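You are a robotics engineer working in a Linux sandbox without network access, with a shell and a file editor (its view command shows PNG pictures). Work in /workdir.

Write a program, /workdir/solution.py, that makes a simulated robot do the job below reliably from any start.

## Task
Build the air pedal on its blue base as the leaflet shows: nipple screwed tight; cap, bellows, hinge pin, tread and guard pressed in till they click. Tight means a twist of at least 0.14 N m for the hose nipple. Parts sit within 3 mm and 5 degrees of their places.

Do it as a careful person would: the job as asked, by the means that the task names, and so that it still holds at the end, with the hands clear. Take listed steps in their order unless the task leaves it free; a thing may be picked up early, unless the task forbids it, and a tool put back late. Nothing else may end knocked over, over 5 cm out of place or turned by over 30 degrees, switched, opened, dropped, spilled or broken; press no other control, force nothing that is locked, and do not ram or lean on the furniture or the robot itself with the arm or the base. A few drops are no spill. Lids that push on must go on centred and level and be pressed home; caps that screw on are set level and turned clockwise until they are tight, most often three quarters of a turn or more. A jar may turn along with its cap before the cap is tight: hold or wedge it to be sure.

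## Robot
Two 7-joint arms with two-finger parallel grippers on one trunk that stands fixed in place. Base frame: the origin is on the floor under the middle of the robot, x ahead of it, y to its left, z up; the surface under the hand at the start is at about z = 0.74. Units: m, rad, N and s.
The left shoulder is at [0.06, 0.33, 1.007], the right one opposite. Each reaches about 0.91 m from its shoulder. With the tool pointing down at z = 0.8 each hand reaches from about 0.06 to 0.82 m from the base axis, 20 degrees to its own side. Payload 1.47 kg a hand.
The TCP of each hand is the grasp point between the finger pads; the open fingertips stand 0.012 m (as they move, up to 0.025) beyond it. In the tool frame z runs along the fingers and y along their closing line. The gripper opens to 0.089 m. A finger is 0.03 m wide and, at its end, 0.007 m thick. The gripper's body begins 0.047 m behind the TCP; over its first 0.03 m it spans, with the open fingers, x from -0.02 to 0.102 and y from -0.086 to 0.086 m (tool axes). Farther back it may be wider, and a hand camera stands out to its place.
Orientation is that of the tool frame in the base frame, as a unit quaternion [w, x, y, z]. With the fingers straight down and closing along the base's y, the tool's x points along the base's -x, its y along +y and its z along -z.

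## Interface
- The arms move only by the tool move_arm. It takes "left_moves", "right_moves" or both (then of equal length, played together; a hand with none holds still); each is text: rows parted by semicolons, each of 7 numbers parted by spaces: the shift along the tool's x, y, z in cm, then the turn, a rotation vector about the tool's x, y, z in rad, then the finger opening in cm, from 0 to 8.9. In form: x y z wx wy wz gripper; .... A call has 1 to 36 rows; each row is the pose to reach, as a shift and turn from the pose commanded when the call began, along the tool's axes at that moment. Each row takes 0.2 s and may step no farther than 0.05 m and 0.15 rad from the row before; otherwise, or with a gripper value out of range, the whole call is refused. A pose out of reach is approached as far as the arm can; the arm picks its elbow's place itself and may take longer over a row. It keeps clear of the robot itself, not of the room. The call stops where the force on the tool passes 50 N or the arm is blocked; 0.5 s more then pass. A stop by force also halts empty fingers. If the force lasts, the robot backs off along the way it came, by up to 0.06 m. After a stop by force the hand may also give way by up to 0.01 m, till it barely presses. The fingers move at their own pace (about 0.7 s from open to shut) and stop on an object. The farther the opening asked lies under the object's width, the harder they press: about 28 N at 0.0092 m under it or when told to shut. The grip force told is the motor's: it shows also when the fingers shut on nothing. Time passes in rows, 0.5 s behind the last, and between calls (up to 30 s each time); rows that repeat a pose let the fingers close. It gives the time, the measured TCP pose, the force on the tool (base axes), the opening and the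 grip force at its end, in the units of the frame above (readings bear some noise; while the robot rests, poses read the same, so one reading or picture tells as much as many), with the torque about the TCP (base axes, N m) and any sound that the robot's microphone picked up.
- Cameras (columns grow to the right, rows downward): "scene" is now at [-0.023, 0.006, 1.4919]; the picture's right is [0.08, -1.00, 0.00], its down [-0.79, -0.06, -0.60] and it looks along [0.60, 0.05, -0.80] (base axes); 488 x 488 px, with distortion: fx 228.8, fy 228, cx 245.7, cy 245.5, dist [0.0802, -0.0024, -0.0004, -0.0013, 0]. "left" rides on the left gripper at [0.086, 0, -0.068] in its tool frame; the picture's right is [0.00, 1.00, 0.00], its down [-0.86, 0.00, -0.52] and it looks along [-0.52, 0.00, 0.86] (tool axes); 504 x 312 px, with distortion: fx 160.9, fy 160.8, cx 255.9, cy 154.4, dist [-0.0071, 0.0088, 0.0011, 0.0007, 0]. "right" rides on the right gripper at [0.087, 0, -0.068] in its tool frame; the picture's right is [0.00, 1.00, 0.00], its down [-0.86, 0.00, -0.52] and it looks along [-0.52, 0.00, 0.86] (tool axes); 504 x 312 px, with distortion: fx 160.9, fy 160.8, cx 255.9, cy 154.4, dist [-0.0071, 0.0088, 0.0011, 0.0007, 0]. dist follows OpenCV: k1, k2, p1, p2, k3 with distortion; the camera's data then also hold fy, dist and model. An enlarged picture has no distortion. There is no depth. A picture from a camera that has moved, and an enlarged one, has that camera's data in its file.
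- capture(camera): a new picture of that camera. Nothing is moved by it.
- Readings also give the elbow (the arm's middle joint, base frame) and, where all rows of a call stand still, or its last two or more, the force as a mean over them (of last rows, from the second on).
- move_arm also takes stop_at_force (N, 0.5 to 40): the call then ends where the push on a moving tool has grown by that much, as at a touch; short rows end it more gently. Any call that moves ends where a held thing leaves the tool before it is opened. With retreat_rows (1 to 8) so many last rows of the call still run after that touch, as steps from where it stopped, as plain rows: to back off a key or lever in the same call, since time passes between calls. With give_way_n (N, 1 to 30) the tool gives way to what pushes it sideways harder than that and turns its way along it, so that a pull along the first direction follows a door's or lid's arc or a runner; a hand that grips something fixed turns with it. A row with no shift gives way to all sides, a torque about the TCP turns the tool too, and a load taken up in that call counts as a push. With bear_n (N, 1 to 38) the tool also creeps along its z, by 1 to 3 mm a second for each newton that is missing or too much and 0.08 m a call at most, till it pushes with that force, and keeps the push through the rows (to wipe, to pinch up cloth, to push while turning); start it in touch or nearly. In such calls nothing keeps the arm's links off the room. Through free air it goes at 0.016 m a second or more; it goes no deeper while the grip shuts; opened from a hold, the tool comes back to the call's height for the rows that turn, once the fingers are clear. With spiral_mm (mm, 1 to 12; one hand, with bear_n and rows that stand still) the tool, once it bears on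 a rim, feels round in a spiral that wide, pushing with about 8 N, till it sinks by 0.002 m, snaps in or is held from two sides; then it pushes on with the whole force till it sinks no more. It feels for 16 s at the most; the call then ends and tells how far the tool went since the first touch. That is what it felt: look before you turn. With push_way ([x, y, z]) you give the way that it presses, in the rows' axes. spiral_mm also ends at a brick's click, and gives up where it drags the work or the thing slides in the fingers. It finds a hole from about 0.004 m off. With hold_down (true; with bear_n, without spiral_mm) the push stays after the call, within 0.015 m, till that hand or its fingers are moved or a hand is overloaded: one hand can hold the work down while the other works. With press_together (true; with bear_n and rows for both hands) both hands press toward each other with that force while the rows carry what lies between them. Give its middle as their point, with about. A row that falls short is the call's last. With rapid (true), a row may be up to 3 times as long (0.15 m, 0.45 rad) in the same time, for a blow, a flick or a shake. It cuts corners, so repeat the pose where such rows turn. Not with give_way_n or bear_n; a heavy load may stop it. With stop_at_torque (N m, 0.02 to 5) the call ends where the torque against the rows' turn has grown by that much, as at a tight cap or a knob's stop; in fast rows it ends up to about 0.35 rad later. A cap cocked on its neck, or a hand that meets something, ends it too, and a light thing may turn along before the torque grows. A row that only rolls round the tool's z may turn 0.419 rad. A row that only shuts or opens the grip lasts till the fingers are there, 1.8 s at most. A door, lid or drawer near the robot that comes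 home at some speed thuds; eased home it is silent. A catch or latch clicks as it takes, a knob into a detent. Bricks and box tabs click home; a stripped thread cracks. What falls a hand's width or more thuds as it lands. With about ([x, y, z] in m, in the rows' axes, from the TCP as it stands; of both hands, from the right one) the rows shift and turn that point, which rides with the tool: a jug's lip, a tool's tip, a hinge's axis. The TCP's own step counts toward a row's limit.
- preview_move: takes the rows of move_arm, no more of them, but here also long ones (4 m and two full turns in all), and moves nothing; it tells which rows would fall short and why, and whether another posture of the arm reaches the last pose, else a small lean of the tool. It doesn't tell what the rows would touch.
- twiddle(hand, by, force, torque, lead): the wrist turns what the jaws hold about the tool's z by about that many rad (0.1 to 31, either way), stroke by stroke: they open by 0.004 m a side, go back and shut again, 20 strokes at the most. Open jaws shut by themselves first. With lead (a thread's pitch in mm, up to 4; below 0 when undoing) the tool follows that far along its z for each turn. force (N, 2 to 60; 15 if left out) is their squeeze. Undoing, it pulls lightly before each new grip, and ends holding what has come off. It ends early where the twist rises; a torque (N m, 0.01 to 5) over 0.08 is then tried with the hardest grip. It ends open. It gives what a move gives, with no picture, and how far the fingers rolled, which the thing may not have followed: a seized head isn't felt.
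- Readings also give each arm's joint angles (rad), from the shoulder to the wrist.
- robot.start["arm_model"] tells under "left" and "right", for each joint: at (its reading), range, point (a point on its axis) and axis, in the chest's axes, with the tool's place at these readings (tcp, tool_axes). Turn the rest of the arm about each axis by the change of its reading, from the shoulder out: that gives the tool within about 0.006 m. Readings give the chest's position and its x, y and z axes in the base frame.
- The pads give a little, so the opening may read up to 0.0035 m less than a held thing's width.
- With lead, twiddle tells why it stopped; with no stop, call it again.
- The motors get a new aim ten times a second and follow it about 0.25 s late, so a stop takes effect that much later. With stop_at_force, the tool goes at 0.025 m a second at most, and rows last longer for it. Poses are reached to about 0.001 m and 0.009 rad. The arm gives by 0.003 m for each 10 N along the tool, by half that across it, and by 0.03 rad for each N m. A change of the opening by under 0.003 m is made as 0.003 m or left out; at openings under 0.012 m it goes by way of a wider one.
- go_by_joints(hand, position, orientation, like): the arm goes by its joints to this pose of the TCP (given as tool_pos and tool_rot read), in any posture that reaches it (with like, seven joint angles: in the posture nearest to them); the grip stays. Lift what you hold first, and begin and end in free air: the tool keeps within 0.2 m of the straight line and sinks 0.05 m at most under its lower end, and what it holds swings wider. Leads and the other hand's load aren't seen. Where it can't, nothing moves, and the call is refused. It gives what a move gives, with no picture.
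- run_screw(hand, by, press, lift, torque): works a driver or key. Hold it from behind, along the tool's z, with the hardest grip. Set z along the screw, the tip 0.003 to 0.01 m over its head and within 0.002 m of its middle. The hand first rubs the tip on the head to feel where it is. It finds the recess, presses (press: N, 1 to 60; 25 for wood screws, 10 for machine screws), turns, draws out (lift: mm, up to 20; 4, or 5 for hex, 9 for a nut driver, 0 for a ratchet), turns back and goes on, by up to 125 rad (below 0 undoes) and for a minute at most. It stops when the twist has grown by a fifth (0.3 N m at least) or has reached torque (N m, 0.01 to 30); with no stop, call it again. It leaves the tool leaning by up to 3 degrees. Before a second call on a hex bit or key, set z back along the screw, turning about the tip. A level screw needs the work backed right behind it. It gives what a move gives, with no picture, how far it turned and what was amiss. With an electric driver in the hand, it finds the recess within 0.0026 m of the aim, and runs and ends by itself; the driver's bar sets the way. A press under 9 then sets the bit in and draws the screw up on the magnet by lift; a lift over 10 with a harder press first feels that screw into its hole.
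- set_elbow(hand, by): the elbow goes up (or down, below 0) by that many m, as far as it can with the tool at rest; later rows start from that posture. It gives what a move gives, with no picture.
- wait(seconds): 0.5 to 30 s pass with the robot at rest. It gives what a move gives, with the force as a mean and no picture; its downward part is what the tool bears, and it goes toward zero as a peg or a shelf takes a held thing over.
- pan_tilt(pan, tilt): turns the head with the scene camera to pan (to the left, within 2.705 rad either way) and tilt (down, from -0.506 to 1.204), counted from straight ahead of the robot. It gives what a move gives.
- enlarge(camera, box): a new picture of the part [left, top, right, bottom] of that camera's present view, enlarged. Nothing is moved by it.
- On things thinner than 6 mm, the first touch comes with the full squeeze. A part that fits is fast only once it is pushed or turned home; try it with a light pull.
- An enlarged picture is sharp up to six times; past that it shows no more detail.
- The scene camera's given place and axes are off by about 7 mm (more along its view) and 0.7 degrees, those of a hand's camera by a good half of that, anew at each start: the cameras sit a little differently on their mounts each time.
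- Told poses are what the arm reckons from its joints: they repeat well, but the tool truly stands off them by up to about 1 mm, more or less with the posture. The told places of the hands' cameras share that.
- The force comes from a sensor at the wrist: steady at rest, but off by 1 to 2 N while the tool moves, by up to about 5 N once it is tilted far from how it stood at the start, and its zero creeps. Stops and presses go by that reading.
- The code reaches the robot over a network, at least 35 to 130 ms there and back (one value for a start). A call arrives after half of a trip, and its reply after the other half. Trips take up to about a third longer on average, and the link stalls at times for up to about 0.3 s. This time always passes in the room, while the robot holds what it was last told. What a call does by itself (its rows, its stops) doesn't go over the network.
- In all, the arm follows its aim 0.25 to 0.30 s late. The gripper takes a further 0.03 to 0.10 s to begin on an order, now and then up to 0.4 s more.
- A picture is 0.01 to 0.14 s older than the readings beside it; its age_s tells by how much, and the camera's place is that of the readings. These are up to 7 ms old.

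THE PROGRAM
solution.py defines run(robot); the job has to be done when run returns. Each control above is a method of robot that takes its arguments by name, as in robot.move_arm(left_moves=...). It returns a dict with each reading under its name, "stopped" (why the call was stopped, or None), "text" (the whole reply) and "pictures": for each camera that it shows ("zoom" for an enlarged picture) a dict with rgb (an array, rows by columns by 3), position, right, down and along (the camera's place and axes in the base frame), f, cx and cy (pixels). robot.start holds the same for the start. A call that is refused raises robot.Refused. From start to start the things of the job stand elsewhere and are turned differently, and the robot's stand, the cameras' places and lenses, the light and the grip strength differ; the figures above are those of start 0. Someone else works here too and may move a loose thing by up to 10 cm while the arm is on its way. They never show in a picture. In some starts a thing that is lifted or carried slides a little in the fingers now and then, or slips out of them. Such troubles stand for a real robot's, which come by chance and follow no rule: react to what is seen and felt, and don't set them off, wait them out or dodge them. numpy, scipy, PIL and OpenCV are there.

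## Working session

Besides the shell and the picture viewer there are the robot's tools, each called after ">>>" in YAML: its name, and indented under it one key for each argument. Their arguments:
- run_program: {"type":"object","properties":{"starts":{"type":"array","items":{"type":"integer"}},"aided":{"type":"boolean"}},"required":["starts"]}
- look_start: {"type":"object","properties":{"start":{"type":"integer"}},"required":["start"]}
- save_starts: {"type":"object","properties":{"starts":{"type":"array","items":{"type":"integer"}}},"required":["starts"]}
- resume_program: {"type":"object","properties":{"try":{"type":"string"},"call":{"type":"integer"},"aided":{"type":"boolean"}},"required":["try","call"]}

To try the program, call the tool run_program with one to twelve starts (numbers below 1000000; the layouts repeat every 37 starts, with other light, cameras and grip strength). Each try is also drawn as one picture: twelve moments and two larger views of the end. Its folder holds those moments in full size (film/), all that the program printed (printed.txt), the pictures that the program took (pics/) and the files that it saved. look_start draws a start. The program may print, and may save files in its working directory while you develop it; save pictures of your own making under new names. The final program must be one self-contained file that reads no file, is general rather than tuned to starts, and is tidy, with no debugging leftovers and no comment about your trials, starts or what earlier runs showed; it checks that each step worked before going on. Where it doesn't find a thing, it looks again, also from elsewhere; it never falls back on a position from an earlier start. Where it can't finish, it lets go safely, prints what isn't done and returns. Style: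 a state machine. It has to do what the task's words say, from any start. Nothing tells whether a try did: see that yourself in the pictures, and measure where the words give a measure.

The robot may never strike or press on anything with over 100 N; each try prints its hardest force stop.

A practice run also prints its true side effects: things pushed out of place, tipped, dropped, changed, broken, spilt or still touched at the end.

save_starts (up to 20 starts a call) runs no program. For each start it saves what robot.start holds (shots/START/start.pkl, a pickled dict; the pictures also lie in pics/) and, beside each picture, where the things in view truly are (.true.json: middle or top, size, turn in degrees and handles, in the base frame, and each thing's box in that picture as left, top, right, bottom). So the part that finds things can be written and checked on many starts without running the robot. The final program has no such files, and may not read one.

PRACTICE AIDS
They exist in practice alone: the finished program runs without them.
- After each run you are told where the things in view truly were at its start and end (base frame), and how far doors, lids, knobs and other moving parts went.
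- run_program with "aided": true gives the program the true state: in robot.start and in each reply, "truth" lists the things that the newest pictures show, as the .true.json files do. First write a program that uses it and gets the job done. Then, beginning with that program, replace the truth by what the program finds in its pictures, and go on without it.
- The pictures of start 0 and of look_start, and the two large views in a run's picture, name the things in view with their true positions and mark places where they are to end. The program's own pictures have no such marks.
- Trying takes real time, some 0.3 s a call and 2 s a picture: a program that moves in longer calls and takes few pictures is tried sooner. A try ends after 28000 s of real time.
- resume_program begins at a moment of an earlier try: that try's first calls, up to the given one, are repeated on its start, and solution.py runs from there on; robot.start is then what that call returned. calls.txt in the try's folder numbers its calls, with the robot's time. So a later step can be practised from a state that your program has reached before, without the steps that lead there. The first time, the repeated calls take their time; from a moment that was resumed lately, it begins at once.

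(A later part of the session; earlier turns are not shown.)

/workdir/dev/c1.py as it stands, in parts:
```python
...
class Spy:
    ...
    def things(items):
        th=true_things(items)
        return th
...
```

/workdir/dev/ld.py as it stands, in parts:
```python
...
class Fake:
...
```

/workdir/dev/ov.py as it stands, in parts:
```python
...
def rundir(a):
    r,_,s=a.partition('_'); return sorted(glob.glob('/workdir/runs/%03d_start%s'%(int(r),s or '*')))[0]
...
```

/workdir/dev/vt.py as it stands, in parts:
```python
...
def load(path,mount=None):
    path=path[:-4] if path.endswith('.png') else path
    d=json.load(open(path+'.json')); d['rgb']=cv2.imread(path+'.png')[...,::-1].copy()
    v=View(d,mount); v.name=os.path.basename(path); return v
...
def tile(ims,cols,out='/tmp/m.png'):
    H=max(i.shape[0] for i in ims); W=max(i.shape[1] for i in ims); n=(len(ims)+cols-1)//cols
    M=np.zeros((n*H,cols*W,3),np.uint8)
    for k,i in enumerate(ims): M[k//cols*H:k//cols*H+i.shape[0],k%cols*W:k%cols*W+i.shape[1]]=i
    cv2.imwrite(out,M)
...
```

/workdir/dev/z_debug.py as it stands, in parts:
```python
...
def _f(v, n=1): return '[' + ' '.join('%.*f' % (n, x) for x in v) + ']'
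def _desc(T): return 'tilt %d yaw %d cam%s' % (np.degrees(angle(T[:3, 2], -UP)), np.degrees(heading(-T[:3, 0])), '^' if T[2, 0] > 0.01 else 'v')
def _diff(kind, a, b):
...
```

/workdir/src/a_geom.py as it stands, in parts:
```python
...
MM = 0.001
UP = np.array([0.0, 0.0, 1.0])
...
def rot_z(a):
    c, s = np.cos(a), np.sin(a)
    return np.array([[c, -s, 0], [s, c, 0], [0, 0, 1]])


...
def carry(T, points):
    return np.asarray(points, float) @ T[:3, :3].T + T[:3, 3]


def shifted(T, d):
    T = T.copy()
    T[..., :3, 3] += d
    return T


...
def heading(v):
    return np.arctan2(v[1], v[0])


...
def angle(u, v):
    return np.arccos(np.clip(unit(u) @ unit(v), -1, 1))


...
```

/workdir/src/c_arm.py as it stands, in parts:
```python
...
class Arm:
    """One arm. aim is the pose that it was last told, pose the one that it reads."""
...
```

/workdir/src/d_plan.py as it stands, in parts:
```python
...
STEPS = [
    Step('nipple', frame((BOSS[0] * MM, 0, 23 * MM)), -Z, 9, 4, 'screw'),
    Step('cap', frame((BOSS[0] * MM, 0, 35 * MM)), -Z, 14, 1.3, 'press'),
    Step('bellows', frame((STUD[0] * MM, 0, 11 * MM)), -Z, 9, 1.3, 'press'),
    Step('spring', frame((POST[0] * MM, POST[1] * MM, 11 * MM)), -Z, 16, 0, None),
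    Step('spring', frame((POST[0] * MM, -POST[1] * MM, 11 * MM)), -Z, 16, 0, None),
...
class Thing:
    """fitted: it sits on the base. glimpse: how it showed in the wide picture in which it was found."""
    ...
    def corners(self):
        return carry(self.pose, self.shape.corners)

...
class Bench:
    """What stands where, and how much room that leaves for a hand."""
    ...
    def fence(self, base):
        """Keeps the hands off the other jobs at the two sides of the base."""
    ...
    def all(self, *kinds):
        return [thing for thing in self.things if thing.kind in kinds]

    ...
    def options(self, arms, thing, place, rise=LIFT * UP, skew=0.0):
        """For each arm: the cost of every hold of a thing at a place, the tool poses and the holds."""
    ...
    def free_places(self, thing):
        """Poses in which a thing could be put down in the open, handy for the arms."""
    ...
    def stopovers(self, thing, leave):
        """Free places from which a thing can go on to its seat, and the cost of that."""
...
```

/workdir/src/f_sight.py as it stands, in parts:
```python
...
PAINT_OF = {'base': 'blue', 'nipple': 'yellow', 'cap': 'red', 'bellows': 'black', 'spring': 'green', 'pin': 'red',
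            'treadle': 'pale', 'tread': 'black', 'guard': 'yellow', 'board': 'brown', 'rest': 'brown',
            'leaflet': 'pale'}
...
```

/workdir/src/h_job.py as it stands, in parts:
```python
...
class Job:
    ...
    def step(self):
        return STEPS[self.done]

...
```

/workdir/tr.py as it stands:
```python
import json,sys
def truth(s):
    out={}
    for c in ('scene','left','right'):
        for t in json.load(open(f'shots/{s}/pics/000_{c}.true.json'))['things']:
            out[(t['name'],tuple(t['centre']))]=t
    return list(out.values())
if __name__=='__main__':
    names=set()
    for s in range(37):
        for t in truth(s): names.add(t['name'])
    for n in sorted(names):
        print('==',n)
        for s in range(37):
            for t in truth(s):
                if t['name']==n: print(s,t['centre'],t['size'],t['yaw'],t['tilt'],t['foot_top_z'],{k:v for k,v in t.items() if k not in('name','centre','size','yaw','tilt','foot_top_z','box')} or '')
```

```bash
cd /workdir; awk '/step 5/{c=1} c' runs/034_start36/log.txt | grep -v '^     ' | cut -c1-150 | head -75; echo; awk '/step 5/{c=1} c' runs/034_start21/log.txt | grep -v '^     ' | cut -c1-150 | head -50
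```

```text
SURVEY step 5 treadle  [calls 286 views 69 real 968s] l tilt 0 yaw 90 camv
   base v69 scene [0.85] at [592.3 52.8 740.0] 0.0 moved [-0.7 -0.3 0.3][-0.0 -0.0 0.0]
TAKE step 5 treadle  [calls 288 views 71 real 979s] l tilt 0 yaw 90 camv
   plan treadle left cost 0.05 w 58 skew 0 tilt 0 yaw -62 camv 
   seek v71 left treadle 0.98 at [421.3 169.3 753.1] moved [0.5 -2.9 -0.2][-0.0 -0.0 0.3]
   refine v72 take_state treadle 0.81 [-0.1 -0.1 0.1][-0.1 -0.0 0.1]
   refine v72 take_state treadle 0.79 [-0.0 -0.1 0.1][-0.1 -0.0 0.0]
SEAT step 5 treadle  [calls 297 views 73 real 1005s] l tilt 0 yaw -62 camv
   load v73 treadle 0.92/0.92 in tool [-0.7 -0.7 -0.3][0.1 -0.1 -0.0]
   base v73 left [0.80] at [592.4 51.2 740.1] 0.3 moved [0.2 -1.5 0.1][-0.1 0.1 0.3]
   load v74 treadle 0.88/0.88 in tool [0.1 0.3 -0.1][0.0 0.0 0.0]
   base v74 left [0.80] at [592.5 51.1 740.0] 0.2 moved [0.0 -0.1 -0.1][0.0 -0.0 -0.0]
   push depth 34.0 limit 4 -> went 33.1 side [0.1 -0.8 0.0] force 4.4 clicks 1
   short 0.5 off [0.2 -0.2 -0.4][-0.1 0.5 0.0]
CONFIRM step 5 treadle  [calls 316 views 75 real 1046s] l tilt 0 yaw -179 camv
   base v75 left [0.77] at [592.5 51.3 739.9] 0.2 moved [0.1 0.1 -0.2][0.1 -0.1 -0.0]
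   refine v75 confirm_state treadle 0.88 [0.6 0.0 0.8][0.1 -0.4 0.1]
SURVEY step 6 pin  [calls 316 views 76 real 1048s] l tilt 0 yaw -179 camv
   base v76 scene [0.81] at [592.3 52.8 740.1] 0.0 moved [-0.3 1.5 0.3][0.0 0.0 -0.2]
TAKE step 6 pin  [calls 317 views 78 real 1056s] l tilt 0 yaw 90 camv
   plan pin right cost 0.58 w 16 skew 0 tilt 0 yaw 90 camv 
   seek v78 right pin 1.05 at [618.6 -199.6 756.5] moved [1.1 1.1 -0.4][0.3 -0.0 2.2]
   refine v79 take_state pin 0.73 [-0.3 0.8 -0.3][0.3 0.0 0.2]
   refine v79 take_state pin 0.72 [-0.2 -0.5 1.2][0.7 0.0 0.2]
SEAT step 6 pin  [calls 326 views 80 real 1081s] r tilt 1 yaw 93 camv
   load v80 pin 0.80/0.80 in tool [-0.5 -0.1 -1.3][0.0 -1.3 -0.3]
   base v80 right [0.77] at [593.9 52.3 739.8] 0.0 moved [1.7 -0.5 -0.4][-0.1 0.0 0.0]
   load v81 pin 0.84/0.84 in tool [-0.4 0.4 1.8][0.0 1.6 0.0]
   base v81 right [0.67] at [593.8 52.6 739.7] 0.0 moved [-0.1 0.2 -0.1][0.1 0.0 -0.0]
   load v82 pin 0.83/0.83 in tool [-0.4 -0.2 -0.7][0.0 -0.9 0.1]
   base v82 right [0.71] at [593.8 52.9 739.7] -0.0 moved [-0.0 0.3 0.0][-0.0 0.0 -0.0]
   push depth 84.4 limit 8 -> went 66.9 side [-0.0 0.0 0.0] force 8.1 clicks 1
   short 15.7 off [-0.5 -0.0 1.1][1.4 -0.0 0.1]
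   short 18.1 off [-0.6 -0.0 1.1][1.3 -0.0 0.1]
   push depth 84.4 limit 8 -> went 67.5 side [-1.7 0.0 -1.3] force 8.9 clicks 1
   short 15.7 off [-0.2 -0.0 0.1][1.2 -0.0 -0.1]
   short 17.6 off [-0.4 -0.0 0.2][1.2 -0.0 0.0]
   push depth 84.4 limit 8 -> went 66.7 side [0.8 -0.0 -0.6] force 8.5 clicks 1
   short 15.9 off [-0.5 -0.0 0.3][1.2 -0.0 -0.2]
   short 18.0 off [-0.7 -0.0 0.1][1.0 -0.0 0.1]
   push depth 84.4 limit 8 -> went 67.1 side [-0.8 0.0 -0.2] force 9.5 clicks 1
   short 15.6 off [-0.2 -0.0 -1.0][1.2 -0.0 -0.2]
   short 17.6 off [-0.0 -0.0 -1.2][1.1 -0.0 -0.2]
   push depth 84.4 limit 8 -> went 6.1 side [-0.0 0.0 -0.9] force 8.9 clicks 1
   short 77.6 off [-0.3 -0.0 0.5][-0.4 0.0 -0.2]
   short 77.6 off [-0.0 -0.0 0.4][-0.1 0.0 -0.2]
!! SETBACK the pin does not go in
RECOVER step 6 pin  [calls 454 views 83 real 1352s] r tilt 0 yaw 89 camv
SURVEY step 6 pin  [calls 457 views 83 real 1357s] r tilt 0 yaw 90 camv
   base v83 scene [0.83] at [592.3 52.7 740.1] 0.0 moved [-1.5 -0.2 0.4][0.0 0.0 0.1]
SEAT step 6 pin  [calls 459 views 85 real 1370s] r tilt 0 yaw -90 camv
   load v85 pin 0.75/0.75 in tool [0.3 0.4 -1.9][0.0 -2.6 -0.5]
   base v85 right [0.76] at [593.6 52.3 739.8] -0.0 moved [1.2 -0.3 -0.3][-0.1 -0.0 -0.1]
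   load v86 pin 0.78/0.78 in tool [-0.4 -0.0 -0.5][-0.0 -0.5 0.1]
   base v86 right [0.68] at [593.7 52.7 739.9] 0.0 moved [0.1 0.3 0.1][0.1 0.1 0.0]
   push depth 84.4 limit 8 -> went 60.9 side [-0.7 -0.0 -1.6] force 10.0 clicks 1
   short 21.6 off [-0.1 -0.0 -0.1][1.4 0.0 -0.1]
   short 23.2 off [0.2 -0.0 0.1][1.3 0.0 -0.1]
   push depth 84.4 limit 8 -> went 59.6 side [-1.5 -0.0 -1.2] force 8.1 clicks 1
   short 23.4 off [0.0 -0.0 0.4][1.1 0.0 0.0]
   short 25.0 off [0.0 -0.0 0.2][0.9 0.0 0.2]
   push depth 84.4 limit 8 -> went 61.3 side [1.3 0.0 -0.6] force 8.2 clicks 1
   short 21.2 off [-0.5 -0.0 1.1][1.6 0.0 -0.1]
   short 22.4 off [-0.5 -0.0 1.1][1.6 0.0 0.2]
   push depth 84.4 limit 8 -> went 6.1 side [0.2 0.0 0.0] force 9.0 clicks 1
   short 77.4 off [0.9 -0.0 -2.3][-0.6 -0.0 -0.1]
   short 77.3 off [1.0 -0.0 -2.3][-0.4 -0.0 -0.1]
   push depth 84.4 limit 8 -> went 61.3 side [0.2 0.0 -0.9] force 9.7 clicks 1
   short 21.8 off [-0.1 -0.0 1.5][1.1 0.0 0.0]
   short 23.3 off [-0.3 -0.0 1.9][1.2 0.0 0.2]
!! SETBACK the pin does not go in
RECOVER step 6 pin  [calls 578 views 87 real 1624s] r tilt 3 yaw 89 cam^
SURVEY step 6 pin  [calls 581 views 87 real 1628s] r tilt 3 yaw 89 cam^
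   base v87 scene [0.85] at [592.3 52.8 740.1] 0.0 moved [-1.3 0.0 0.2][0.1 -0.0 0.0]
SEAT step 6 pin  [calls 583 views 89 real 1642s] r tilt 0 yaw -90 camv

SURVEY step 5 treadle  [calls 371 views 77 real 1204s] l tilt 0 yaw 90 camv
   base v77 scene [0.79] at [595.6 -100.8 740.0] -0.1 moved [0.4 0.1 0.1][0.0 -0.1 0.1]
TAKE step 5 treadle  [calls 372 views 79 real 1210s] l tilt 0 yaw 90 camv
   plan treadle left cost 0.04 w 58 skew 0 tilt 0 yaw -175 camv 
   seek v79 left treadle 1.04 at [635.2 35.3 753.1] moved [-1.9 1.2 0.2][0.0 -0.2 -0.4]
   refine v80 take_state treadle 0.76 [0.1 -0.2 0.2][-0.0 0.1 0.0]
   refine v80 take_state treadle 0.76 [0.1 -0.1 0.2][-0.0 0.1 0.0]
SEAT step 5 treadle  [calls 381 views 81 real 1236s] l tilt 0 yaw -175 camv
   load v81 treadle 0.77/0.77 in tool [-0.1 -0.9 0.3][0.0 -0.0 0.1]
   base v81 left [0.79] at [594.5 -99.3 740.1] -0.3 moved [-1.1 1.5 0.1][-0.0 0.0 -0.2]
   load v82 treadle 0.79/0.79 in tool [0.4 -0.0 -0.1][-0.0 0.0 0.1]
   base v82 left [0.80] at [594.7 -99.1 740.0] -0.5 moved [0.1 0.3 -0.1][0.0 -0.0 -0.2]
   push depth 34.0 limit 4 -> went 32.3 side [0.6 -0.4 0.0] force 6.3 clicks 1
   short 0.6 off [0.7 -0.3 -0.1][-0.1 0.2 -0.0]
CONFIRM step 5 treadle  [calls 400 views 83 real 1273s] l tilt 0 yaw 179 camv
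   base v83 left [0.76] at [594.9 -99.2 739.9] -0.5 moved [0.2 -0.1 -0.1][0.1 -0.1 0.0]
   refine v83 confirm_state treadle 0.88 [0.6 -0.1 1.1][0.0 -0.6 -0.1]
SURVEY step 6 pin  [calls 400 views 84 real 1274s] l tilt 0 yaw 179 camv
   base v84 scene [0.76] at [595.6 -100.8 740.1] -0.1 moved [0.7 -1.6 0.2][-0.1 0.1 0.4]
TAKE step 6 pin  [calls 401 views 86 real 1282s] l tilt 0 yaw 90 camv
   plan pin right cost 1.15 w 16 skew 0 tilt 22 yaw -79 camv 
   seek v86 right pin 0.96 at [591.5 -310.8 751.1] moved [1.2 -3.7 -6.6][-5.8 -1.1 -1.8]
TAKE step 6 pin  [calls 404 views 87 real 1289s] r tilt 23 yaw -79 camv
!! SETBACK no hand can take the pin
RECOVER step 6 pin  [calls 404 views 87 real 1290s] r tilt 23 yaw -79 camv
SURVEY step 6 pin  [calls 407 views 87 real 1294s] r tilt 23 yaw -79 camv
   base v87 scene [0.76] at [595.5 -100.8 740.1] -0.1 moved [-0.1 0.0 0.0][-0.0 -0.0 -0.1]
   seek v89 scene pin 0.94 at [585.8 -303.0 762.8] moved [-6.9 2.6 8.6][2.0 0.4 1.8]
TAKE step 6 pin  [calls 408 views 90 real 1303s] r tilt 0 yaw -89 camv
   plan pin right cost 0.06 w 16 skew 0 tilt 4 yaw 95 cam^ 
   seek v90 right pin 0.96 at [590.2 -307.0 758.0] moved [4.4 -4.1 -4.8][5.0 0.8 3.9]
   refine v91 take_state pin 0.61 [-0.4 1.1 -2.9][-2.1 -0.4 0.3]
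   refine v91 take_state pin 0.62 [-0.1 0.5 -0.6][0.4 0.1 0.1]
SEAT step 6 pin  [calls 417 views 92 real 1324s] r tilt 1 yaw 100 camv
   load v92 pin 0.76/0.76 in tool [-0.6 -0.3 -0.1][-0.0 -0.1 -0.4]
   base v92 right [0.76] at [595.4 -100.3 740.2] -0.1 moved [-0.1 0.5 0.2][0.0 0.1 0.0]
   load v93 pin 0.78/0.78 in tool [-0.2 0.2 0.6][-0.0 -0.0 -0.2]
   base v93 right [0.73] at [595.0 -100.5 739.9] -0.1 moved [-0.4 -0.2 -0.3][-0.0 0.0 -0.0]
   push depth 84.4 limit 8 -> went 64.5 side [0.3 -0.0 -0.9] force 8.2 clicks 1
   short 18.0 off [0.7 -0.0 1.0][1.6 -0.0 -0.4]
   short 20.6 off [0.6 -0.0 0.9][1.2 -0.0 -0.2]
   push depth 84.4 limit 8 -> went 65.7 side [-1.3 0.0 -1.4] force 10.5 clicks 1
   short 17.4 off [0.7 -0.0 0.4][1.4 -0.0 -0.1]
   short 20.1 off [1.0 -0.0 0.4][1.2 -0.0 0.1]
   push depth 84.4 limit 8 -> went 66.9 side [0.9 -0.0 -0.4] force 9.5 clicks 1
   short 16.5 off [-0.4 -0.0 1.7][1.5 -0.0 -0.5]
   short 19.5 off [-0.0 -0.0 1.4][1.2 -0.0 -0.2]
   push depth 84.4 limit 8 -> went 6.0 side [-0.2 0.0 0.1] force 9.4 clicks 1
   short 77.5 off [0.7 -0.0 -2.1][-0.3 0.0 -0.4]
   short 77.6 off [1.2 -0.0 -2.5][-0.2 0.0 -0.1]
```

```bash
cd /workdir; awk '/^SEAT step 6/{c++} c==1' runs/034_start36/log.txt | cut -c7-120 | sed -n '10,58p'; echo; awk '/^SEAT step 6/{c++} c==1' runs/034_start8/log.txt | cut -c7-120 | sed -n '8,64p'
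```

```text
d v82 pin 0.83/0.83 in tool [-0.4 -0.2 -0.7][0.0 -0.9 0.1]
e v82 right [0.71] at [593.8 52.9 739.7] -0.0 moved [-0.0 0.3 0.0][-0.0 0.0 -0.0]
t: 565.3 l r1 p[330.1 470.0 980.3] F[-0.2 -0.2 0.2] M[0.04 -0.02 0.01] o12.9  
t: 567.1 l J p[519.7 128.4 828.9] F[0.0 -1.1 0.2] M[0.16 0.04 0.00] o12.9  
t: 569.4 l r9 p[519.8 114.5 789.9] F[-0.2 0.0 0.1] M[0.01 0.00 0.02] o12.9  
t: 570.6 l r3 p[519.9 109.2 789.8] F[-0.3 -0.7 0.4] M[0.10 -0.02 0.02] o12.9  
t: 571.5 r r2 p[519.3 -92.1 791.2] F[0.3 -0.4 -0.5] M[0.04 0.04 0.00] o16.1  
t: 572.3 r r1 p[518.9 -89.0 792.0] F[0.3 -0.4 -0.6] M[0.03 0.03 0.00] o16.1  
t: 573.1 r r1 p[518.9 -85.7 792.1] F[0.3 -0.4 -0.6] M[0.04 0.03 0.01] o16.1  
t: 573.8 r r1 p[518.6 -82.9 791.6] F[0.3 -0.3 -0.5] M[0.01 0.02 0.00] o16.1  
t: 574.6 r r1 p[518.9 -80.5 791.3] F[0.3 -0.5 -0.2] M[0.05 -0.01 -0.02] o16.1  
t: 575.4 r r1 p[518.9 -77.0 791.2] F[0.3 -0.4 -0.3] M[0.04 0.02 -0.01] o16.1  
t: 576.1 r r1 p[518.8 -73.8 792.1] F[0.2 -0.4 -0.6] M[0.03 0.01 0.00] o16.1  
t: 576.9 r r1 p[518.8 -71.5 792.1] F[0.2 -0.5 -0.5] M[0.04 0.03 0.01] o16.1  
t: 577.6 r r1 p[518.9 -68.1 791.5] F[0.2 -0.4 -0.6] M[0.03 0.02 0.01] o16.1  
t: 578.4 r r1 p[519.0 -64.9 791.4] F[0.2 -0.4 -0.6] M[0.04 0.01 0.01] o16.1  
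t: 579.2 r r1 p[518.9 -62.6 791.3] F[0.3 -0.5 -0.5] M[0.05 0.03 0.00] o16.1  
t: 579.9 r r1 p[518.9 -59.1 791.2] F[-0.1 -0.3 -0.2] M[0.06 0.00 0.02] o16.1  
t: 580.7 r r1 p[519.0 -56.3 791.3] F[0.1 -0.4 -0.5] M[0.03 0.01 0.01] o16.1  
t: 581.5 r r1 p[518.7 -53.1 791.9] F[0.3 -0.6 -0.1] M[0.06 0.03 0.01] o16.1  
t: 582.2 r r1 p[518.6 -49.8 792.1] F[0.2 -0.4 -0.5] M[0.04 0.02 0.01] o16.1  
t: 583.0 r r1 p[518.8 -47.6 791.6] F[0.1 -0.5 -0.5] M[0.05 0.01 0.00] o16.1  
t: 583.8 r r1 p[518.7 -44.0 791.6] F[0.0 -0.4 -0.6] M[0.03 -0.01 0.01] o16.1  
t: 584.5 r r1 p[519.0 -40.9 791.2] F[0.2 -0.6 -0.4] M[0.07 0.02 0.00] o16.1  
t: 585.3 r r1 p[519.3 -37.9 792.0] F[0.3 -0.4 -0.5] M[0.05 0.04 0.01] o16.1  
t: 586.0 r r1 p[519.3 -35.6 791.9] F[0.3 -0.7 -0.5] M[0.08 0.03 0.01] o16.1  
t: 586.8 r r1 p[518.9 -32.6 791.6] F[0.2 -1.1 -0.4] M[0.12 0.01 0.00] o16.1  
t: 587.6 r r1 p[519.2 -30.6 791.2] F[-0.6 -3.0 0.1] M[0.32 -0.01 0.01] o16.1  
t: 588.3 r r1 p[519.0 -28.8 791.5] F[-0.4 -5.1 0.6] M[0.61 -0.05 0.01] o16.1  
t: 589.1 r r1 p[519.1 -26.9 791.2] F[0.0 -6.4 -0.8] M[0.61 0.07 -0.01] o16.1  
t: 589.9 r r1 p[519.3 -25.2 791.2] F[-0.5 -8.5 -0.2] M[0.81 0.15 0.04] o16.1  
h depth 84.4 limit 8 -> went 66.9 side [-0.0 0.0 0.0] force 8.1 clicks 1
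rt 15.7 off [-0.5 -0.0 1.1][1.4 -0.0 0.1]
t: 590.6 r r1 p[519.2 -27.5 791.3] F[-0.8 -5.0 -0.4] M[0.61 0.08 0.00] o16.1  
rt 18.1 off [-0.6 -0.0 1.1][1.3 -0.0 0.1]
t: 593.4 r r11 p[519.2 -90.3 791.3] F[0.1 -0.3 -0.5] M[0.02 0.01 0.00] o16.1  
t: 594.3 r r2 p[521.0 -92.6 791.7] F[0.0 -0.2 -0.5] M[0.01 0.00 0.01] o16.1  
t: 595.3 r r1 p[521.0 -89.4 791.4] F[-0.2 -0.1 -0.6] M[0.00 -0.02 0.02] o16.1  
t: 596.1 r r1 p[520.7 -86.5 791.8] F[0.2 -0.5 -0.5] M[0.04 0.02 0.00] o16.1  
t: 596.8 r r1 p[520.9 -85.7 791.6] F[-0.9 -4.0 0.7] M[0.06 0.03 0.11] o16.1  
t: 597.6 r r1 p[520.5 -79.6 791.2] F[-1.7 0.0 -0.4] M[0.08 0.03 0.19] o16.1  
t: 598.4 r r1 p[520.4 -77.4 792.0] F[-0.5 -0.4 -1.2] M[0.00 0.04 0.07] o16.1  
t: 599.1 r r1 p[520.5 -74.3 791.9] F[-0.3 -0.7 -0.6] M[0.03 0.02 0.04] o16.1  
t: 599.9 r r1 p[520.2 -71.1 791.8] F[-0.1 -0.7 -0.6] M[0.06 0.02 0.04] o16.1  
t: 600.6 r r1 p[520.4 -68.7 791.6] F[-0.1 -0.6 -0.5] M[0.05 -0.01 0.01] o16.1  
t: 601.4 r r1 p[520.3 -65.0 791.5] F[-0.3 -0.4 -0.3] M[0.06 0.00 0.03] o16.1  
t: 602.2 r r1 p[520.2 -62.0 791.1] F[-0.2 -0.2 -0.1] M[0.06 0.03 0.04] o16.1  
t: 602.9 r r1 p[520.2 -60.0 790.9] F[-0.3 -0.4 -0.2] M[0.07 0.00 0.03] o16.1  
t: 603.7 r r1 p[520.1 -56.8 791.7] F[-1.3 -1.0 -0.6] M[0.01 0.03 0.10] o16.1  

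e v85 right [0.69] at [692.3 51.3 739.8] -1.1 moved [-0.2 0.1 -0.1][-0.0 0.1 0.0]
t: 579.3 l r1 p[330.3 469.7 979.9] F[0.1 -1.0 0.5] M[0.13 -0.02 0.01] o12.7  
t: 582.4 l J p[497.0 326.0 966.3] F[0.2 -0.9 0.4] M[0.12 0.00 0.01] o12.7  
t: 585.3 l J p[619.6 128.8 829.1] F[0.1 -0.9 0.8] M[0.13 -0.01 0.01] o12.7  
t: 587.8 l r9 p[619.6 115.3 789.1] F[0.3 -1.1 0.9] M[0.17 0.02 0.01] o12.7  
t: 589.0 l r3 p[619.4 109.0 789.1] F[0.3 -0.8 0.8] M[0.12 0.02 0.00] o12.7  
t: 590.1 r r2 p[616.4 -90.5 791.6] F[0.5 0.4 -0.5] M[-0.07 0.07 0.00] o16.0  
t: 591.0 r r1 p[616.1 -87.3 791.5] F[0.6 0.4 -0.2] M[-0.07 0.08 0.00] o16.0  
t: 591.9 r r1 p[616.2 -84.6 791.2] F[0.6 0.4 -0.3] M[-0.06 0.08 0.00] o16.0  
t: 592.7 r r1 p[616.3 -81.3 791.1] F[0.1 -0.1 -0.2] M[-0.06 0.08 0.04] o16.0  
t: 593.6 r r1 p[616.3 -78.1 791.7] F[-0.3 0.4 -0.6] M[-0.06 0.06 0.05] o16.0  
t: 594.5 r r1 p[616.3 -74.9 792.0] F[0.5 0.6 -0.4] M[-0.08 0.10 0.01] o16.0  
t: 595.4 r r1 p[616.3 -72.3 791.5] F[0.6 0.1 -0.2] M[-0.02 0.08 0.00] o16.0  
t: 596.2 r r1 p[616.5 -69.1 791.5] F[0.7 0.4 0.0] M[-0.06 0.10 -0.01] o16.0  
t: 597.1 r r1 p[616.5 -66.2 791.2] F[0.5 0.2 -0.5] M[-0.03 0.08 0.00] o16.0  
t: 598.0 r r1 p[616.4 -63.6 791.4] F[0.7 0.6 -0.2] M[-0.07 0.08 0.00] o16.0  
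t: 598.9 r r1 p[616.4 -60.7 791.2] F[0.5 0.5 0.1] M[-0.04 0.09 0.01] o16.0  
t: 599.8 r r1 p[616.6 -57.2 792.0] F[0.6 0.0 0.1] M[-0.01 0.08 0.00] o16.0  
t: 600.7 r r1 p[616.9 -54.9 791.8] F[0.1 0.2 0.0] M[-0.03 0.04 0.01] o16.0  
t: 601.6 r r1 p[617.1 -51.4 791.7] F[0.4 0.4 -0.3] M[-0.04 0.08 0.01] o16.0  
t: 602.5 r r1 p[616.9 -48.7 792.1] F[0.5 0.6 -0.8] M[-0.09 0.07 0.00] o16.0  
t: 603.4 r r1 p[616.9 -45.5 792.2] F[0.9 0.0 -0.5] M[0.00 0.12 -0.01] o16.0  
t: 604.2 r r1 p[616.8 -42.4 791.8] F[0.5 0.2 -0.1] M[-0.03 0.06 -0.01] o16.0  
t: 605.1 r r1 p[616.9 -39.3 791.5] F[0.8 0.1 -0.1] M[-0.02 0.10 0.00] o16.0  
t: 606.0 r r1 p[616.7 -36.4 792.1] F[0.2 0.3 -0.6] M[-0.06 0.05 0.00] o16.0  
t: 606.9 r r1 p[617.4 -33.0 792.0] F[-0.4 0.5 -0.8] M[-0.11 0.13 0.05] o16.0  
t: 607.8 r r1 p[617.4 -30.8 791.8] F[-0.1 0.1 -0.4] M[-0.06 0.09 0.03] o16.0  
t: 608.6 r r1 p[617.3 -27.4 791.8] F[0.4 0.2 -0.2] M[-0.04 0.09 0.01] o16.0  
t: 609.5 r r1 p[617.4 -24.4 791.8] F[0.2 0.2 -0.7] M[-0.09 0.08 0.01] o16.0  
t: 610.4 r r1 p[617.4 -22.0 791.7] F[0.6 0.1 -0.1] M[-0.01 0.09 0.00] o16.0  
t: 611.3 r r1 p[617.3 -19.3 791.9] F[0.4 -0.6 -1.3] M[-0.05 0.10 -0.01] o16.0  
t: 612.2 r r1 p[617.4 -17.7 791.6] F[-1.2 -3.2 0.4] M[-0.03 0.10 0.05] o16.0  
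t: 613.1 r r1 p[617.5 -17.4 791.6] F[-2.0 -6.6 0.2] M[-0.06 0.13 0.08] o16.0  
t: 613.9 r r1 p[617.2 -9.7 791.5] F[1.5 -0.4 -2.7] M[-0.14 0.05 -0.12] o16.0  
t: 614.8 r r1 p[617.4 -7.6 791.5] F[1.1 -1.6 -2.5] M[-0.16 0.08 -0.06] o16.0  
t: 615.7 r r1 p[617.5 -7.5 791.5] F[-0.6 -5.0 -1.3] M[-0.14 0.10 -0.01] o16.0  
t: 616.5 r r1 p[617.6 -6.6 791.2] F[-1.0 -6.9 -2.7] M[-0.04 0.15 -0.09] o16.0  
t: 617.4 r r1 p[617.6 -6.3 791.1] F[-4.6 -10.3 2.3] M[-0.14 0.16 0.03] o16.0  
h depth 84.4 limit 8 -> went 84.2 side [-0.4 0.0 -0.5] force 10.8 clicks 1
rt -0.9 off [-0.5 0.0 -0.9][-0.5 0.0 0.0]
t: 618.3 r r1 p[617.3 -5.5 790.9] F[-4.6 -11.2 1.5] M[-0.18 0.21 0.00] o16.0  
t: 619.2 r r1 p[617.1 -4.4 790.6] F[-5.0 -12.6 1.8] M[-0.23 0.20 -0.01] o16.0  
t: 620.1 r r1 p[617.2 -3.3 790.7] F[-5.1 -13.9 2.1] M[-0.24 0.23 -0.03] o16.0  
t: 621.0 r r1 p[617.2 -2.3 790.6] F[-5.7 -15.3 2.6] M[-0.27 0.24 -0.03] o16.0  
t: 621.9 l r1 p[620.3 112.3 789.2] F[0.9 3.6 0.4] M[0.24 0.00 -0.04] o12.7  
t: 622.7 r r1 p[617.5 -1.3 790.6] F[-6.8 -16.8 3.1] M[-0.29 0.22 -0.03] o16.0  
t: 623.6 l r1 p[620.2 112.9 789.0] F[1.8 6.4 0.7] M[0.28 0.01 -0.05] o12.7  heard: snap
h depth 20.0 limit 28 -> went 5.0 side [-0.2 0.0 -0.5] force 6.5 clicks 2
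t: 624.5 r r1 p[616.8 -0.1 790.8] F[-3.3 -8.9 1.6] M[-0.22 0.20 -0.04] o16.0  
t: 625.3 l r1 p[620.4 113.1 788.9] F[0.8 1.1 0.3] M[0.15 0.01 -0.01] o12.7  
t: 626.2 r r1 p[616.7 -0.2 790.7] F[0.4 -1.6 -1.0] M[-0.17 0.08 -0.22] o16.0  
t: 627.3 l r2 p[620.2 125.0 789.2] F[0.0 -1.0 0.8] M[0.14 -0.02 0.01] o12.7  
t: 629.2 l r5 p[620.5 133.2 828.6] F[0.1 -0.7 1.0] M[0.10 -0.01 0.01] o12.7  
t: 632.2 l J p[496.8 327.4 966.7] F[0.3 -0.9 0.6] M[0.12 0.03 0.00] o12.7  
t: 635.1 l J p[329.7 469.6 979.5] F[0.2 -0.8 0.6] M[0.10 0.01 0.01] o12.7  
t: 636.2 r r1 p[617.2 0.4 791.0] F[0.5 0.3 0.2] M[-0.02 0.08 -0.01] o34.0  
t: 638.3 r r7 p[617.1 2.4 855.8] F[0.4 0.3 -0.1] M[-0.03 0.07 -0.01] o34.0  
```

```bash
cd /workdir; for s in 1 5 30; do echo "== $s"; awk '/step 6/{c=1} c' runs/034_start$s/log.txt | grep -v '^     ' | cut -c1-150 | head -14; grep 'seek.* pin' runs/034_start$s/log.txt | head -3;  done; for s in 3 10; do echo "== $s"; awk '/step 2/{c=1} c' runs/034_start$s/log.txt | grep -v '^     ' | cut -c1-150 | head -8; grep 'seek.* bellows' runs/034_start$s/log.txt | head -3;  done; cat dev/ld.py
```

```text
== 1
SURVEY step 6 pin  [calls 449 views 98 real 1430s] l tilt 0 yaw 179 camv
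   base v98 scene [0.80] at [593.6 50.8 740.1] -0.4 moved [1.0 1.1 0.1][-0.0 0.1 0.4]
TAKE step 6 pin  [calls 450 views 100 real 1437s] l tilt 0 yaw 90 camv
!! SETBACK no hand can take the pin
RECOVER step 6 pin  [calls 450 views 100 real 1437s] l tilt 0 yaw 90 camv
SURVEY step 6 pin  [calls 452 views 100 real 1439s] l tilt 0 yaw 90 camv
   base v100 scene [0.81] at [593.6 50.9 740.1] -0.4 moved [0.0 0.1 -0.0][0.0 -0.0 0.0]
TAKE step 6 pin  [calls 452 views 102 real 1442s] l tilt 0 yaw 90 camv
!! SETBACK no hand can take the pin
RECOVER step 6 pin  [calls 452 views 102 real 1442s] l tilt 0 yaw 90 camv
SURVEY step 6 pin  [calls 454 views 102 real 1445s] l tilt 0 yaw 90 camv
   base v102 scene [0.80] at [593.6 50.9 740.1] -0.4 moved [-0.0 0.0 0.0][0.0 -0.0 -0.0]
TAKE step 6 pin  [calls 454 views 104 real 1448s] l tilt 0 yaw 90 camv
!! SETBACK no hand can take the pin
   seek v19 scene pin 0.96 at [583.8 -118.4 758.8] moved [-0.6 0.3 -0.1][0.2 -0.1 0.4]
== 5
SURVEY step 6 pin  [calls 333 views 87 real 1176s] l tilt 0 yaw 179 camv
   base v87 scene [0.76] at [592.9 -50.0 740.1] 0.3 moved [-0.3 0.2 0.5][-0.0 0.1 0.9]
TAKE step 6 pin  [calls 334 views 89 real 1186s] l tilt 0 yaw 90 camv
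!! SETBACK no hand can take the pin
RECOVER step 6 pin  [calls 334 views 89 real 1186s] l tilt 0 yaw 90 camv
SURVEY step 6 pin  [calls 336 views 89 real 1189s] l tilt 0 yaw 90 camv
   base v89 scene [0.77] at [592.9 -50.0 740.0] 0.3 moved [0.0 0.0 -0.0][-0.1 -0.0 -0.1]
TAKE step 6 pin  [calls 336 views 91 real 1193s] l tilt 0 yaw 90 camv
!! SETBACK no hand can take the pin
RECOVER step 6 pin  [calls 336 views 91 real 1194s] l tilt 0 yaw 90 camv
SURVEY step 6 pin  [calls 338 views 91 real 1196s] l tilt 0 yaw 90 camv
   base v91 scene [0.77] at [592.9 -50.0 740.0] 0.3 moved [0.0 0.0 -0.0][-0.0 0.0 0.0]
TAKE step 6 pin  [calls 338 views 93 real 1201s] l tilt 0 yaw 90 camv
!! SETBACK no hand can take the pin
   seek v19 scene pin 0.95 at [596.8 -287.3 757.4] moved [-0.2 0.4 0.0][-1.9 -0.3 -1.5]
== 30
SURVEY step 6 pin  [calls 410 views 87 real 1289s] l tilt 0 yaw -179 camv
   base v87 scene [0.78] at [645.1 -49.9 740.0] 0.5 moved [-0.1 -0.6 0.0][-0.1 -0.0 0.6]
TAKE step 6 pin  [calls 411 views 89 real 1297s] l tilt 0 yaw 90 camv
!! SETBACK no hand can take the pin
RECOVER step 6 pin  [calls 411 views 89 real 1297s] l tilt 0 yaw 90 camv
SURVEY step 6 pin  [calls 413 views 89 real 1300s] l tilt 0 yaw 90 camv
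   base v89 scene [0.77] at [645.2 -50.0 740.0] 0.5 moved [0.0 -0.1 -0.0][0.0 0.0 -0.0]
TAKE step 6 pin  [calls 413 views 91 real 1303s] l tilt 0 yaw 90 camv
!! SETBACK no hand can take the pin
RECOVER step 6 pin  [calls 413 views 91 real 1303s] l tilt 0 yaw 90 camv
SURVEY step 6 pin  [calls 415 views 91 real 1306s] l tilt 0 yaw 90 camv
   base v91 scene [0.77] at [645.2 -50.0 740.0] 0.5 moved [0.0 0.0 -0.0][-0.0 0.0 -0.0]
TAKE step 6 pin  [calls 415 views 93 real 1309s] l tilt 0 yaw 90 camv
!! SETBACK no hand can take the pin
   seek v19 scene pin 0.95 at [689.1 -241.1 756.1] moved [1.2 -0.4 0.3][1.5 1.0 0.1]
== 3
SURVEY step 2 bellows  [calls 227 views 68 real 911s] l tilt 15 yaw 160 cam^
   base v68 scene [0.75] at [644.1 101.6 740.0] 0.7 moved [0.4 0.9 0.4][-0.1 -0.2 0.7]
TAKE step 2 bellows  [calls 228 views 70 real 918s] l tilt 0 yaw 90 camv
!! SETBACK no hand can take the bellows
RECOVER step 2 bellows  [calls 228 views 70 real 920s] l tilt 0 yaw 90 camv
SURVEY step 2 bellows  [calls 230 views 70 real 924s] l tilt 0 yaw 90 camv
   base v70 scene [0.75] at [644.1 101.8 740.0] 0.7 moved [0.0 0.1 0.0][0.0 -0.0 0.0]
TAKE step 2 bellows  [calls 230 views 72 real 928s] l tilt 0 yaw 90 camv
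   seek v18 scene bellows 1.08 at [576.0 -8.8 762.1] moved [0.8 0.1 0.0][-0.0 0.0 -1.0]
== 10
SURVEY step 2 bellows  [calls 274 views 111 real 1103s] l tilt 30 yaw 159 cam^
   base v111 scene [0.81] at [692.7 -49.8 740.1] 1.2 moved [-0.3 -0.7 0.1][-0.2 -0.1 -0.0]
   seek v113 scene tread 0.47 at [366.4 352.3 746.4] moved [0.2 0.2 0.0][-0.0 0.0 0.1]
   seek v114 scene tread 0.37 at [342.8 352.1 746.3] moved [24.5 0.2 -0.0][0.0 -0.0 -0.0]
   seek v115 scene tread 0.46 at [265.2 -445.1 746.3] moved [-1.0 -12.4 0.0][-0.0 -0.0 1.3]
TAKE step 2 bellows  [calls 276 views 116 real 1122s] l tilt 0 yaw 89 camv
!! SETBACK no hand can take the bellows
RECOVER step 2 bellows  [calls 276 views 116 real 1124s] l tilt 0 yaw 89 camv
   seek v20 scene bellows 0.55 at [625.8 164.7 761.9] moved [0.1 -1.0 0.6][0.5 -1.1 12.4]
import sys,json,glob,os,pickle,time
sys.path.insert(0,'/workdir')
for f in sorted(glob.glob('/workdir/src/[a-y]_*.py')): exec(compile(open(f).read(),f,'exec'))
np.set_printoptions(precision=4,suppress=True,linewidth=170)
class Fake:
    class Refused(Exception): pass
    def __init__(s,n): s.start=pickle.load(open(f'/workdir/shots/{n}/start.pkl','rb'))
exec(open('/workdir/dev/truthpose.py').read())
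from tr import truth
_s=open('/workdir/dev/vt.py').read(); exec(_s[_s.index('def load'):])
def dataset(): return {int(f.split('start')[1].split('/')[0]):pickle.load(open(f,'rb')) for f in sorted(glob.glob('/workdir/runs/032_*/data.pkl'))}
if os.path.exists('/tmp/m.png'): os.remove('/tmp/m.png')
def mkview(l,mount=None):
    v=View(l['data'],mount); v.name=l['tag']
    if l['cam']!='scene':
        seat=np.array([[0,-0.8555,-0.5178,0.0868],[1,0,0,0.0003],[0,-0.5178,0.8555,-0.068],[0,0,0,1]])
        w={'nipple':24.4,'cap':14.8,'bellows':44,'spring':16.6,'pin':16,'treadle':58,'tread':48,'guard':3}.get(l['tag'],71)
        v.hand=(v.told@inv(seat),w*MM+0.018)
    return v
def tbase(d):
    items=d['items']+[t for l in d['log'] for t in (l['truth'] or [])]
    b=[t for t in true_things(items) if t.kind=='base']; return b[0].pose
```

```bash
cd /workdir; cat > dev/st.py <<'E'
# st.py: load a bench snapshot of a run
import sys
_a=sys.argv[1:]; sys.argv=sys.argv[:1]
exec(open('/workdir/dev/ov.py').read())
args=_a
def state(run,which='take',index=-1):
    d=rundir(run); f=sorted(glob.glob(d+'/v/state*%s*.pkl'%which))[index]
    r=Fake(0); r.start=pickle.load(open(d+'/start.pkl','rb'))
    arms=Arm(r,'left'),Arm(r,'right'); b=Bench()
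    for kind,pose,fitted in pickle.load(open(f,'rb'))['things']:
        t=Thing(kind,pose); t.fitted=fitted; b.things.append(t)
    b.base=b.all('base')[0]; b.fence(b.base); return b,arms
def desc(T): return 'tilt %d yaw %d cam%s' % (np.degrees(angle(T[:3, 2], -UP)), np.degrees(heading(-T[:3, 0])), '^' if T[2, 0] > 0.01 else 'v')
def topview(b,extra=(),title='',sc=700):
    im=np.full((int(0.85*sc),int(1.1*sc),3),235,np.uint8)
    P=lambda p:np.int32(np.stack([(0.55-p[...,1])*sc,(1.08-p[...,0])*sc],-1))
    for (shape,pose),col in [(o,(200,200,200)) for o in b.surroundings]+[((t.shape,t.pose),{'blue':(180,90,30),'yellow':(0,190,230),'red':(0,0,220),'black':(40,40,40),'green':(0,150,0),'pale':(170,170,170),'brown':(60,90,140)}[PAINT_OF[t.kind]]) for t in sorted(b.things,key=lambda t:t.corners[:,2].max())]:
        for s in shape.solids:
            h=cv2.convexHull(P(carry(pose,s.corners))); cv2.fillConvexPoly(im,h,col); cv2.polylines(im,[h],1,(90,90,90),1)
    for balls in extra:
        for x,y,z,r in balls: cv2.circle(im,tuple(P(np.array([x,y])).tolist()),max(1,int(r*sc)),(255,0,255),1)
    cv2.putText(im,title,(5,15),0,0.5,(0,0,255),1); return im
E
cat > /tmp/a.py <<'E'
exec(open('/workdir/dev/st.py').read())
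ims=[]
for run,k in (('34_1',6),('34_5',6),('34_30',6),('34_3',2),('34_10',2),('34_21',7)):
    b,arms=state(run); step=STEPS[k]; t=[t for t in b.all(step.kind) if not t.fitted][0]
    way=rot_z(heading(b.base.pose[:3,0]))@step.way; seat=shifted(b.base.pose@step.seat,-way*step.hang*MM); rise=-way*(step.clear+(5 if k==6 else 35))*MM
    print(run,t.kind,t.middle,t.pose[:3,2],'base',b.base.pose[:3,3])
    leave=b.options(arms,t,seat,rise); take=b.options(arms,t,t.pose)
    for a in arms: print(' ',a.side,'leave',np.isfinite(leave[a][0]).sum(),'take',np.isfinite(take[a][0]).sum(),'of',len(take[a][0]))
    pl,on=b.stopovers(t,leave); print('  places',len(b.free_places(t)),len(pl))
    ims.append(topview(b,title=run,sc=600))
tile(ims,3)
E
python3 /tmp/a.py
```

```text
34_1 pin [ 0.5838 -0.1184  0.7588] [-0.3047 -0.9471 -0.1009] base [0.5936 0.0509 0.7401]
  left leave 5 take 0 of 14
  right leave 5 take 0 of 14
  places 24 24
34_5 pin [ 0.5968 -0.2873  0.7574] [ 0.2117 -0.9767 -0.0352] base [ 0.5929 -0.05    0.7401]
  left leave 4 take 0 of 14
  right leave 5 take 0 of 14
  places 24 24
34_30 pin [ 0.6891 -0.2411  0.7561] [ 0.5408 -0.84   -0.0438] base [ 0.6452 -0.05    0.74  ]
  left leave 2 take 0 of 14
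  right leave 5 take 0 of 14
  places 24 24
34_3 bellows [ 0.576  -0.0088  0.7621] [ 0.9999 -0.0165 -0.0004] base [0.6441 0.1018 0.74  ]
  left leave 8 take 2 of 14
  right leave 8 take 2 of 14
  places 26 2
34_10 bellows [0.6258 0.1647 0.7619] [0.8847 0.4661 0.0085] base [ 0.6927 -0.0498  0.7401]
  left leave 8 take 0 of 14
  right leave 8 take 0 of 14
  places 26 2
34_21 tread [0.7938 0.068  0.7463] [ 0.0021 -0.0002  1.    ] base [ 0.5956 -0.0977  0.7401]
  left leave 18 take 0 of 54
  right leave 18 take 0 of 54
  places 24 24
```

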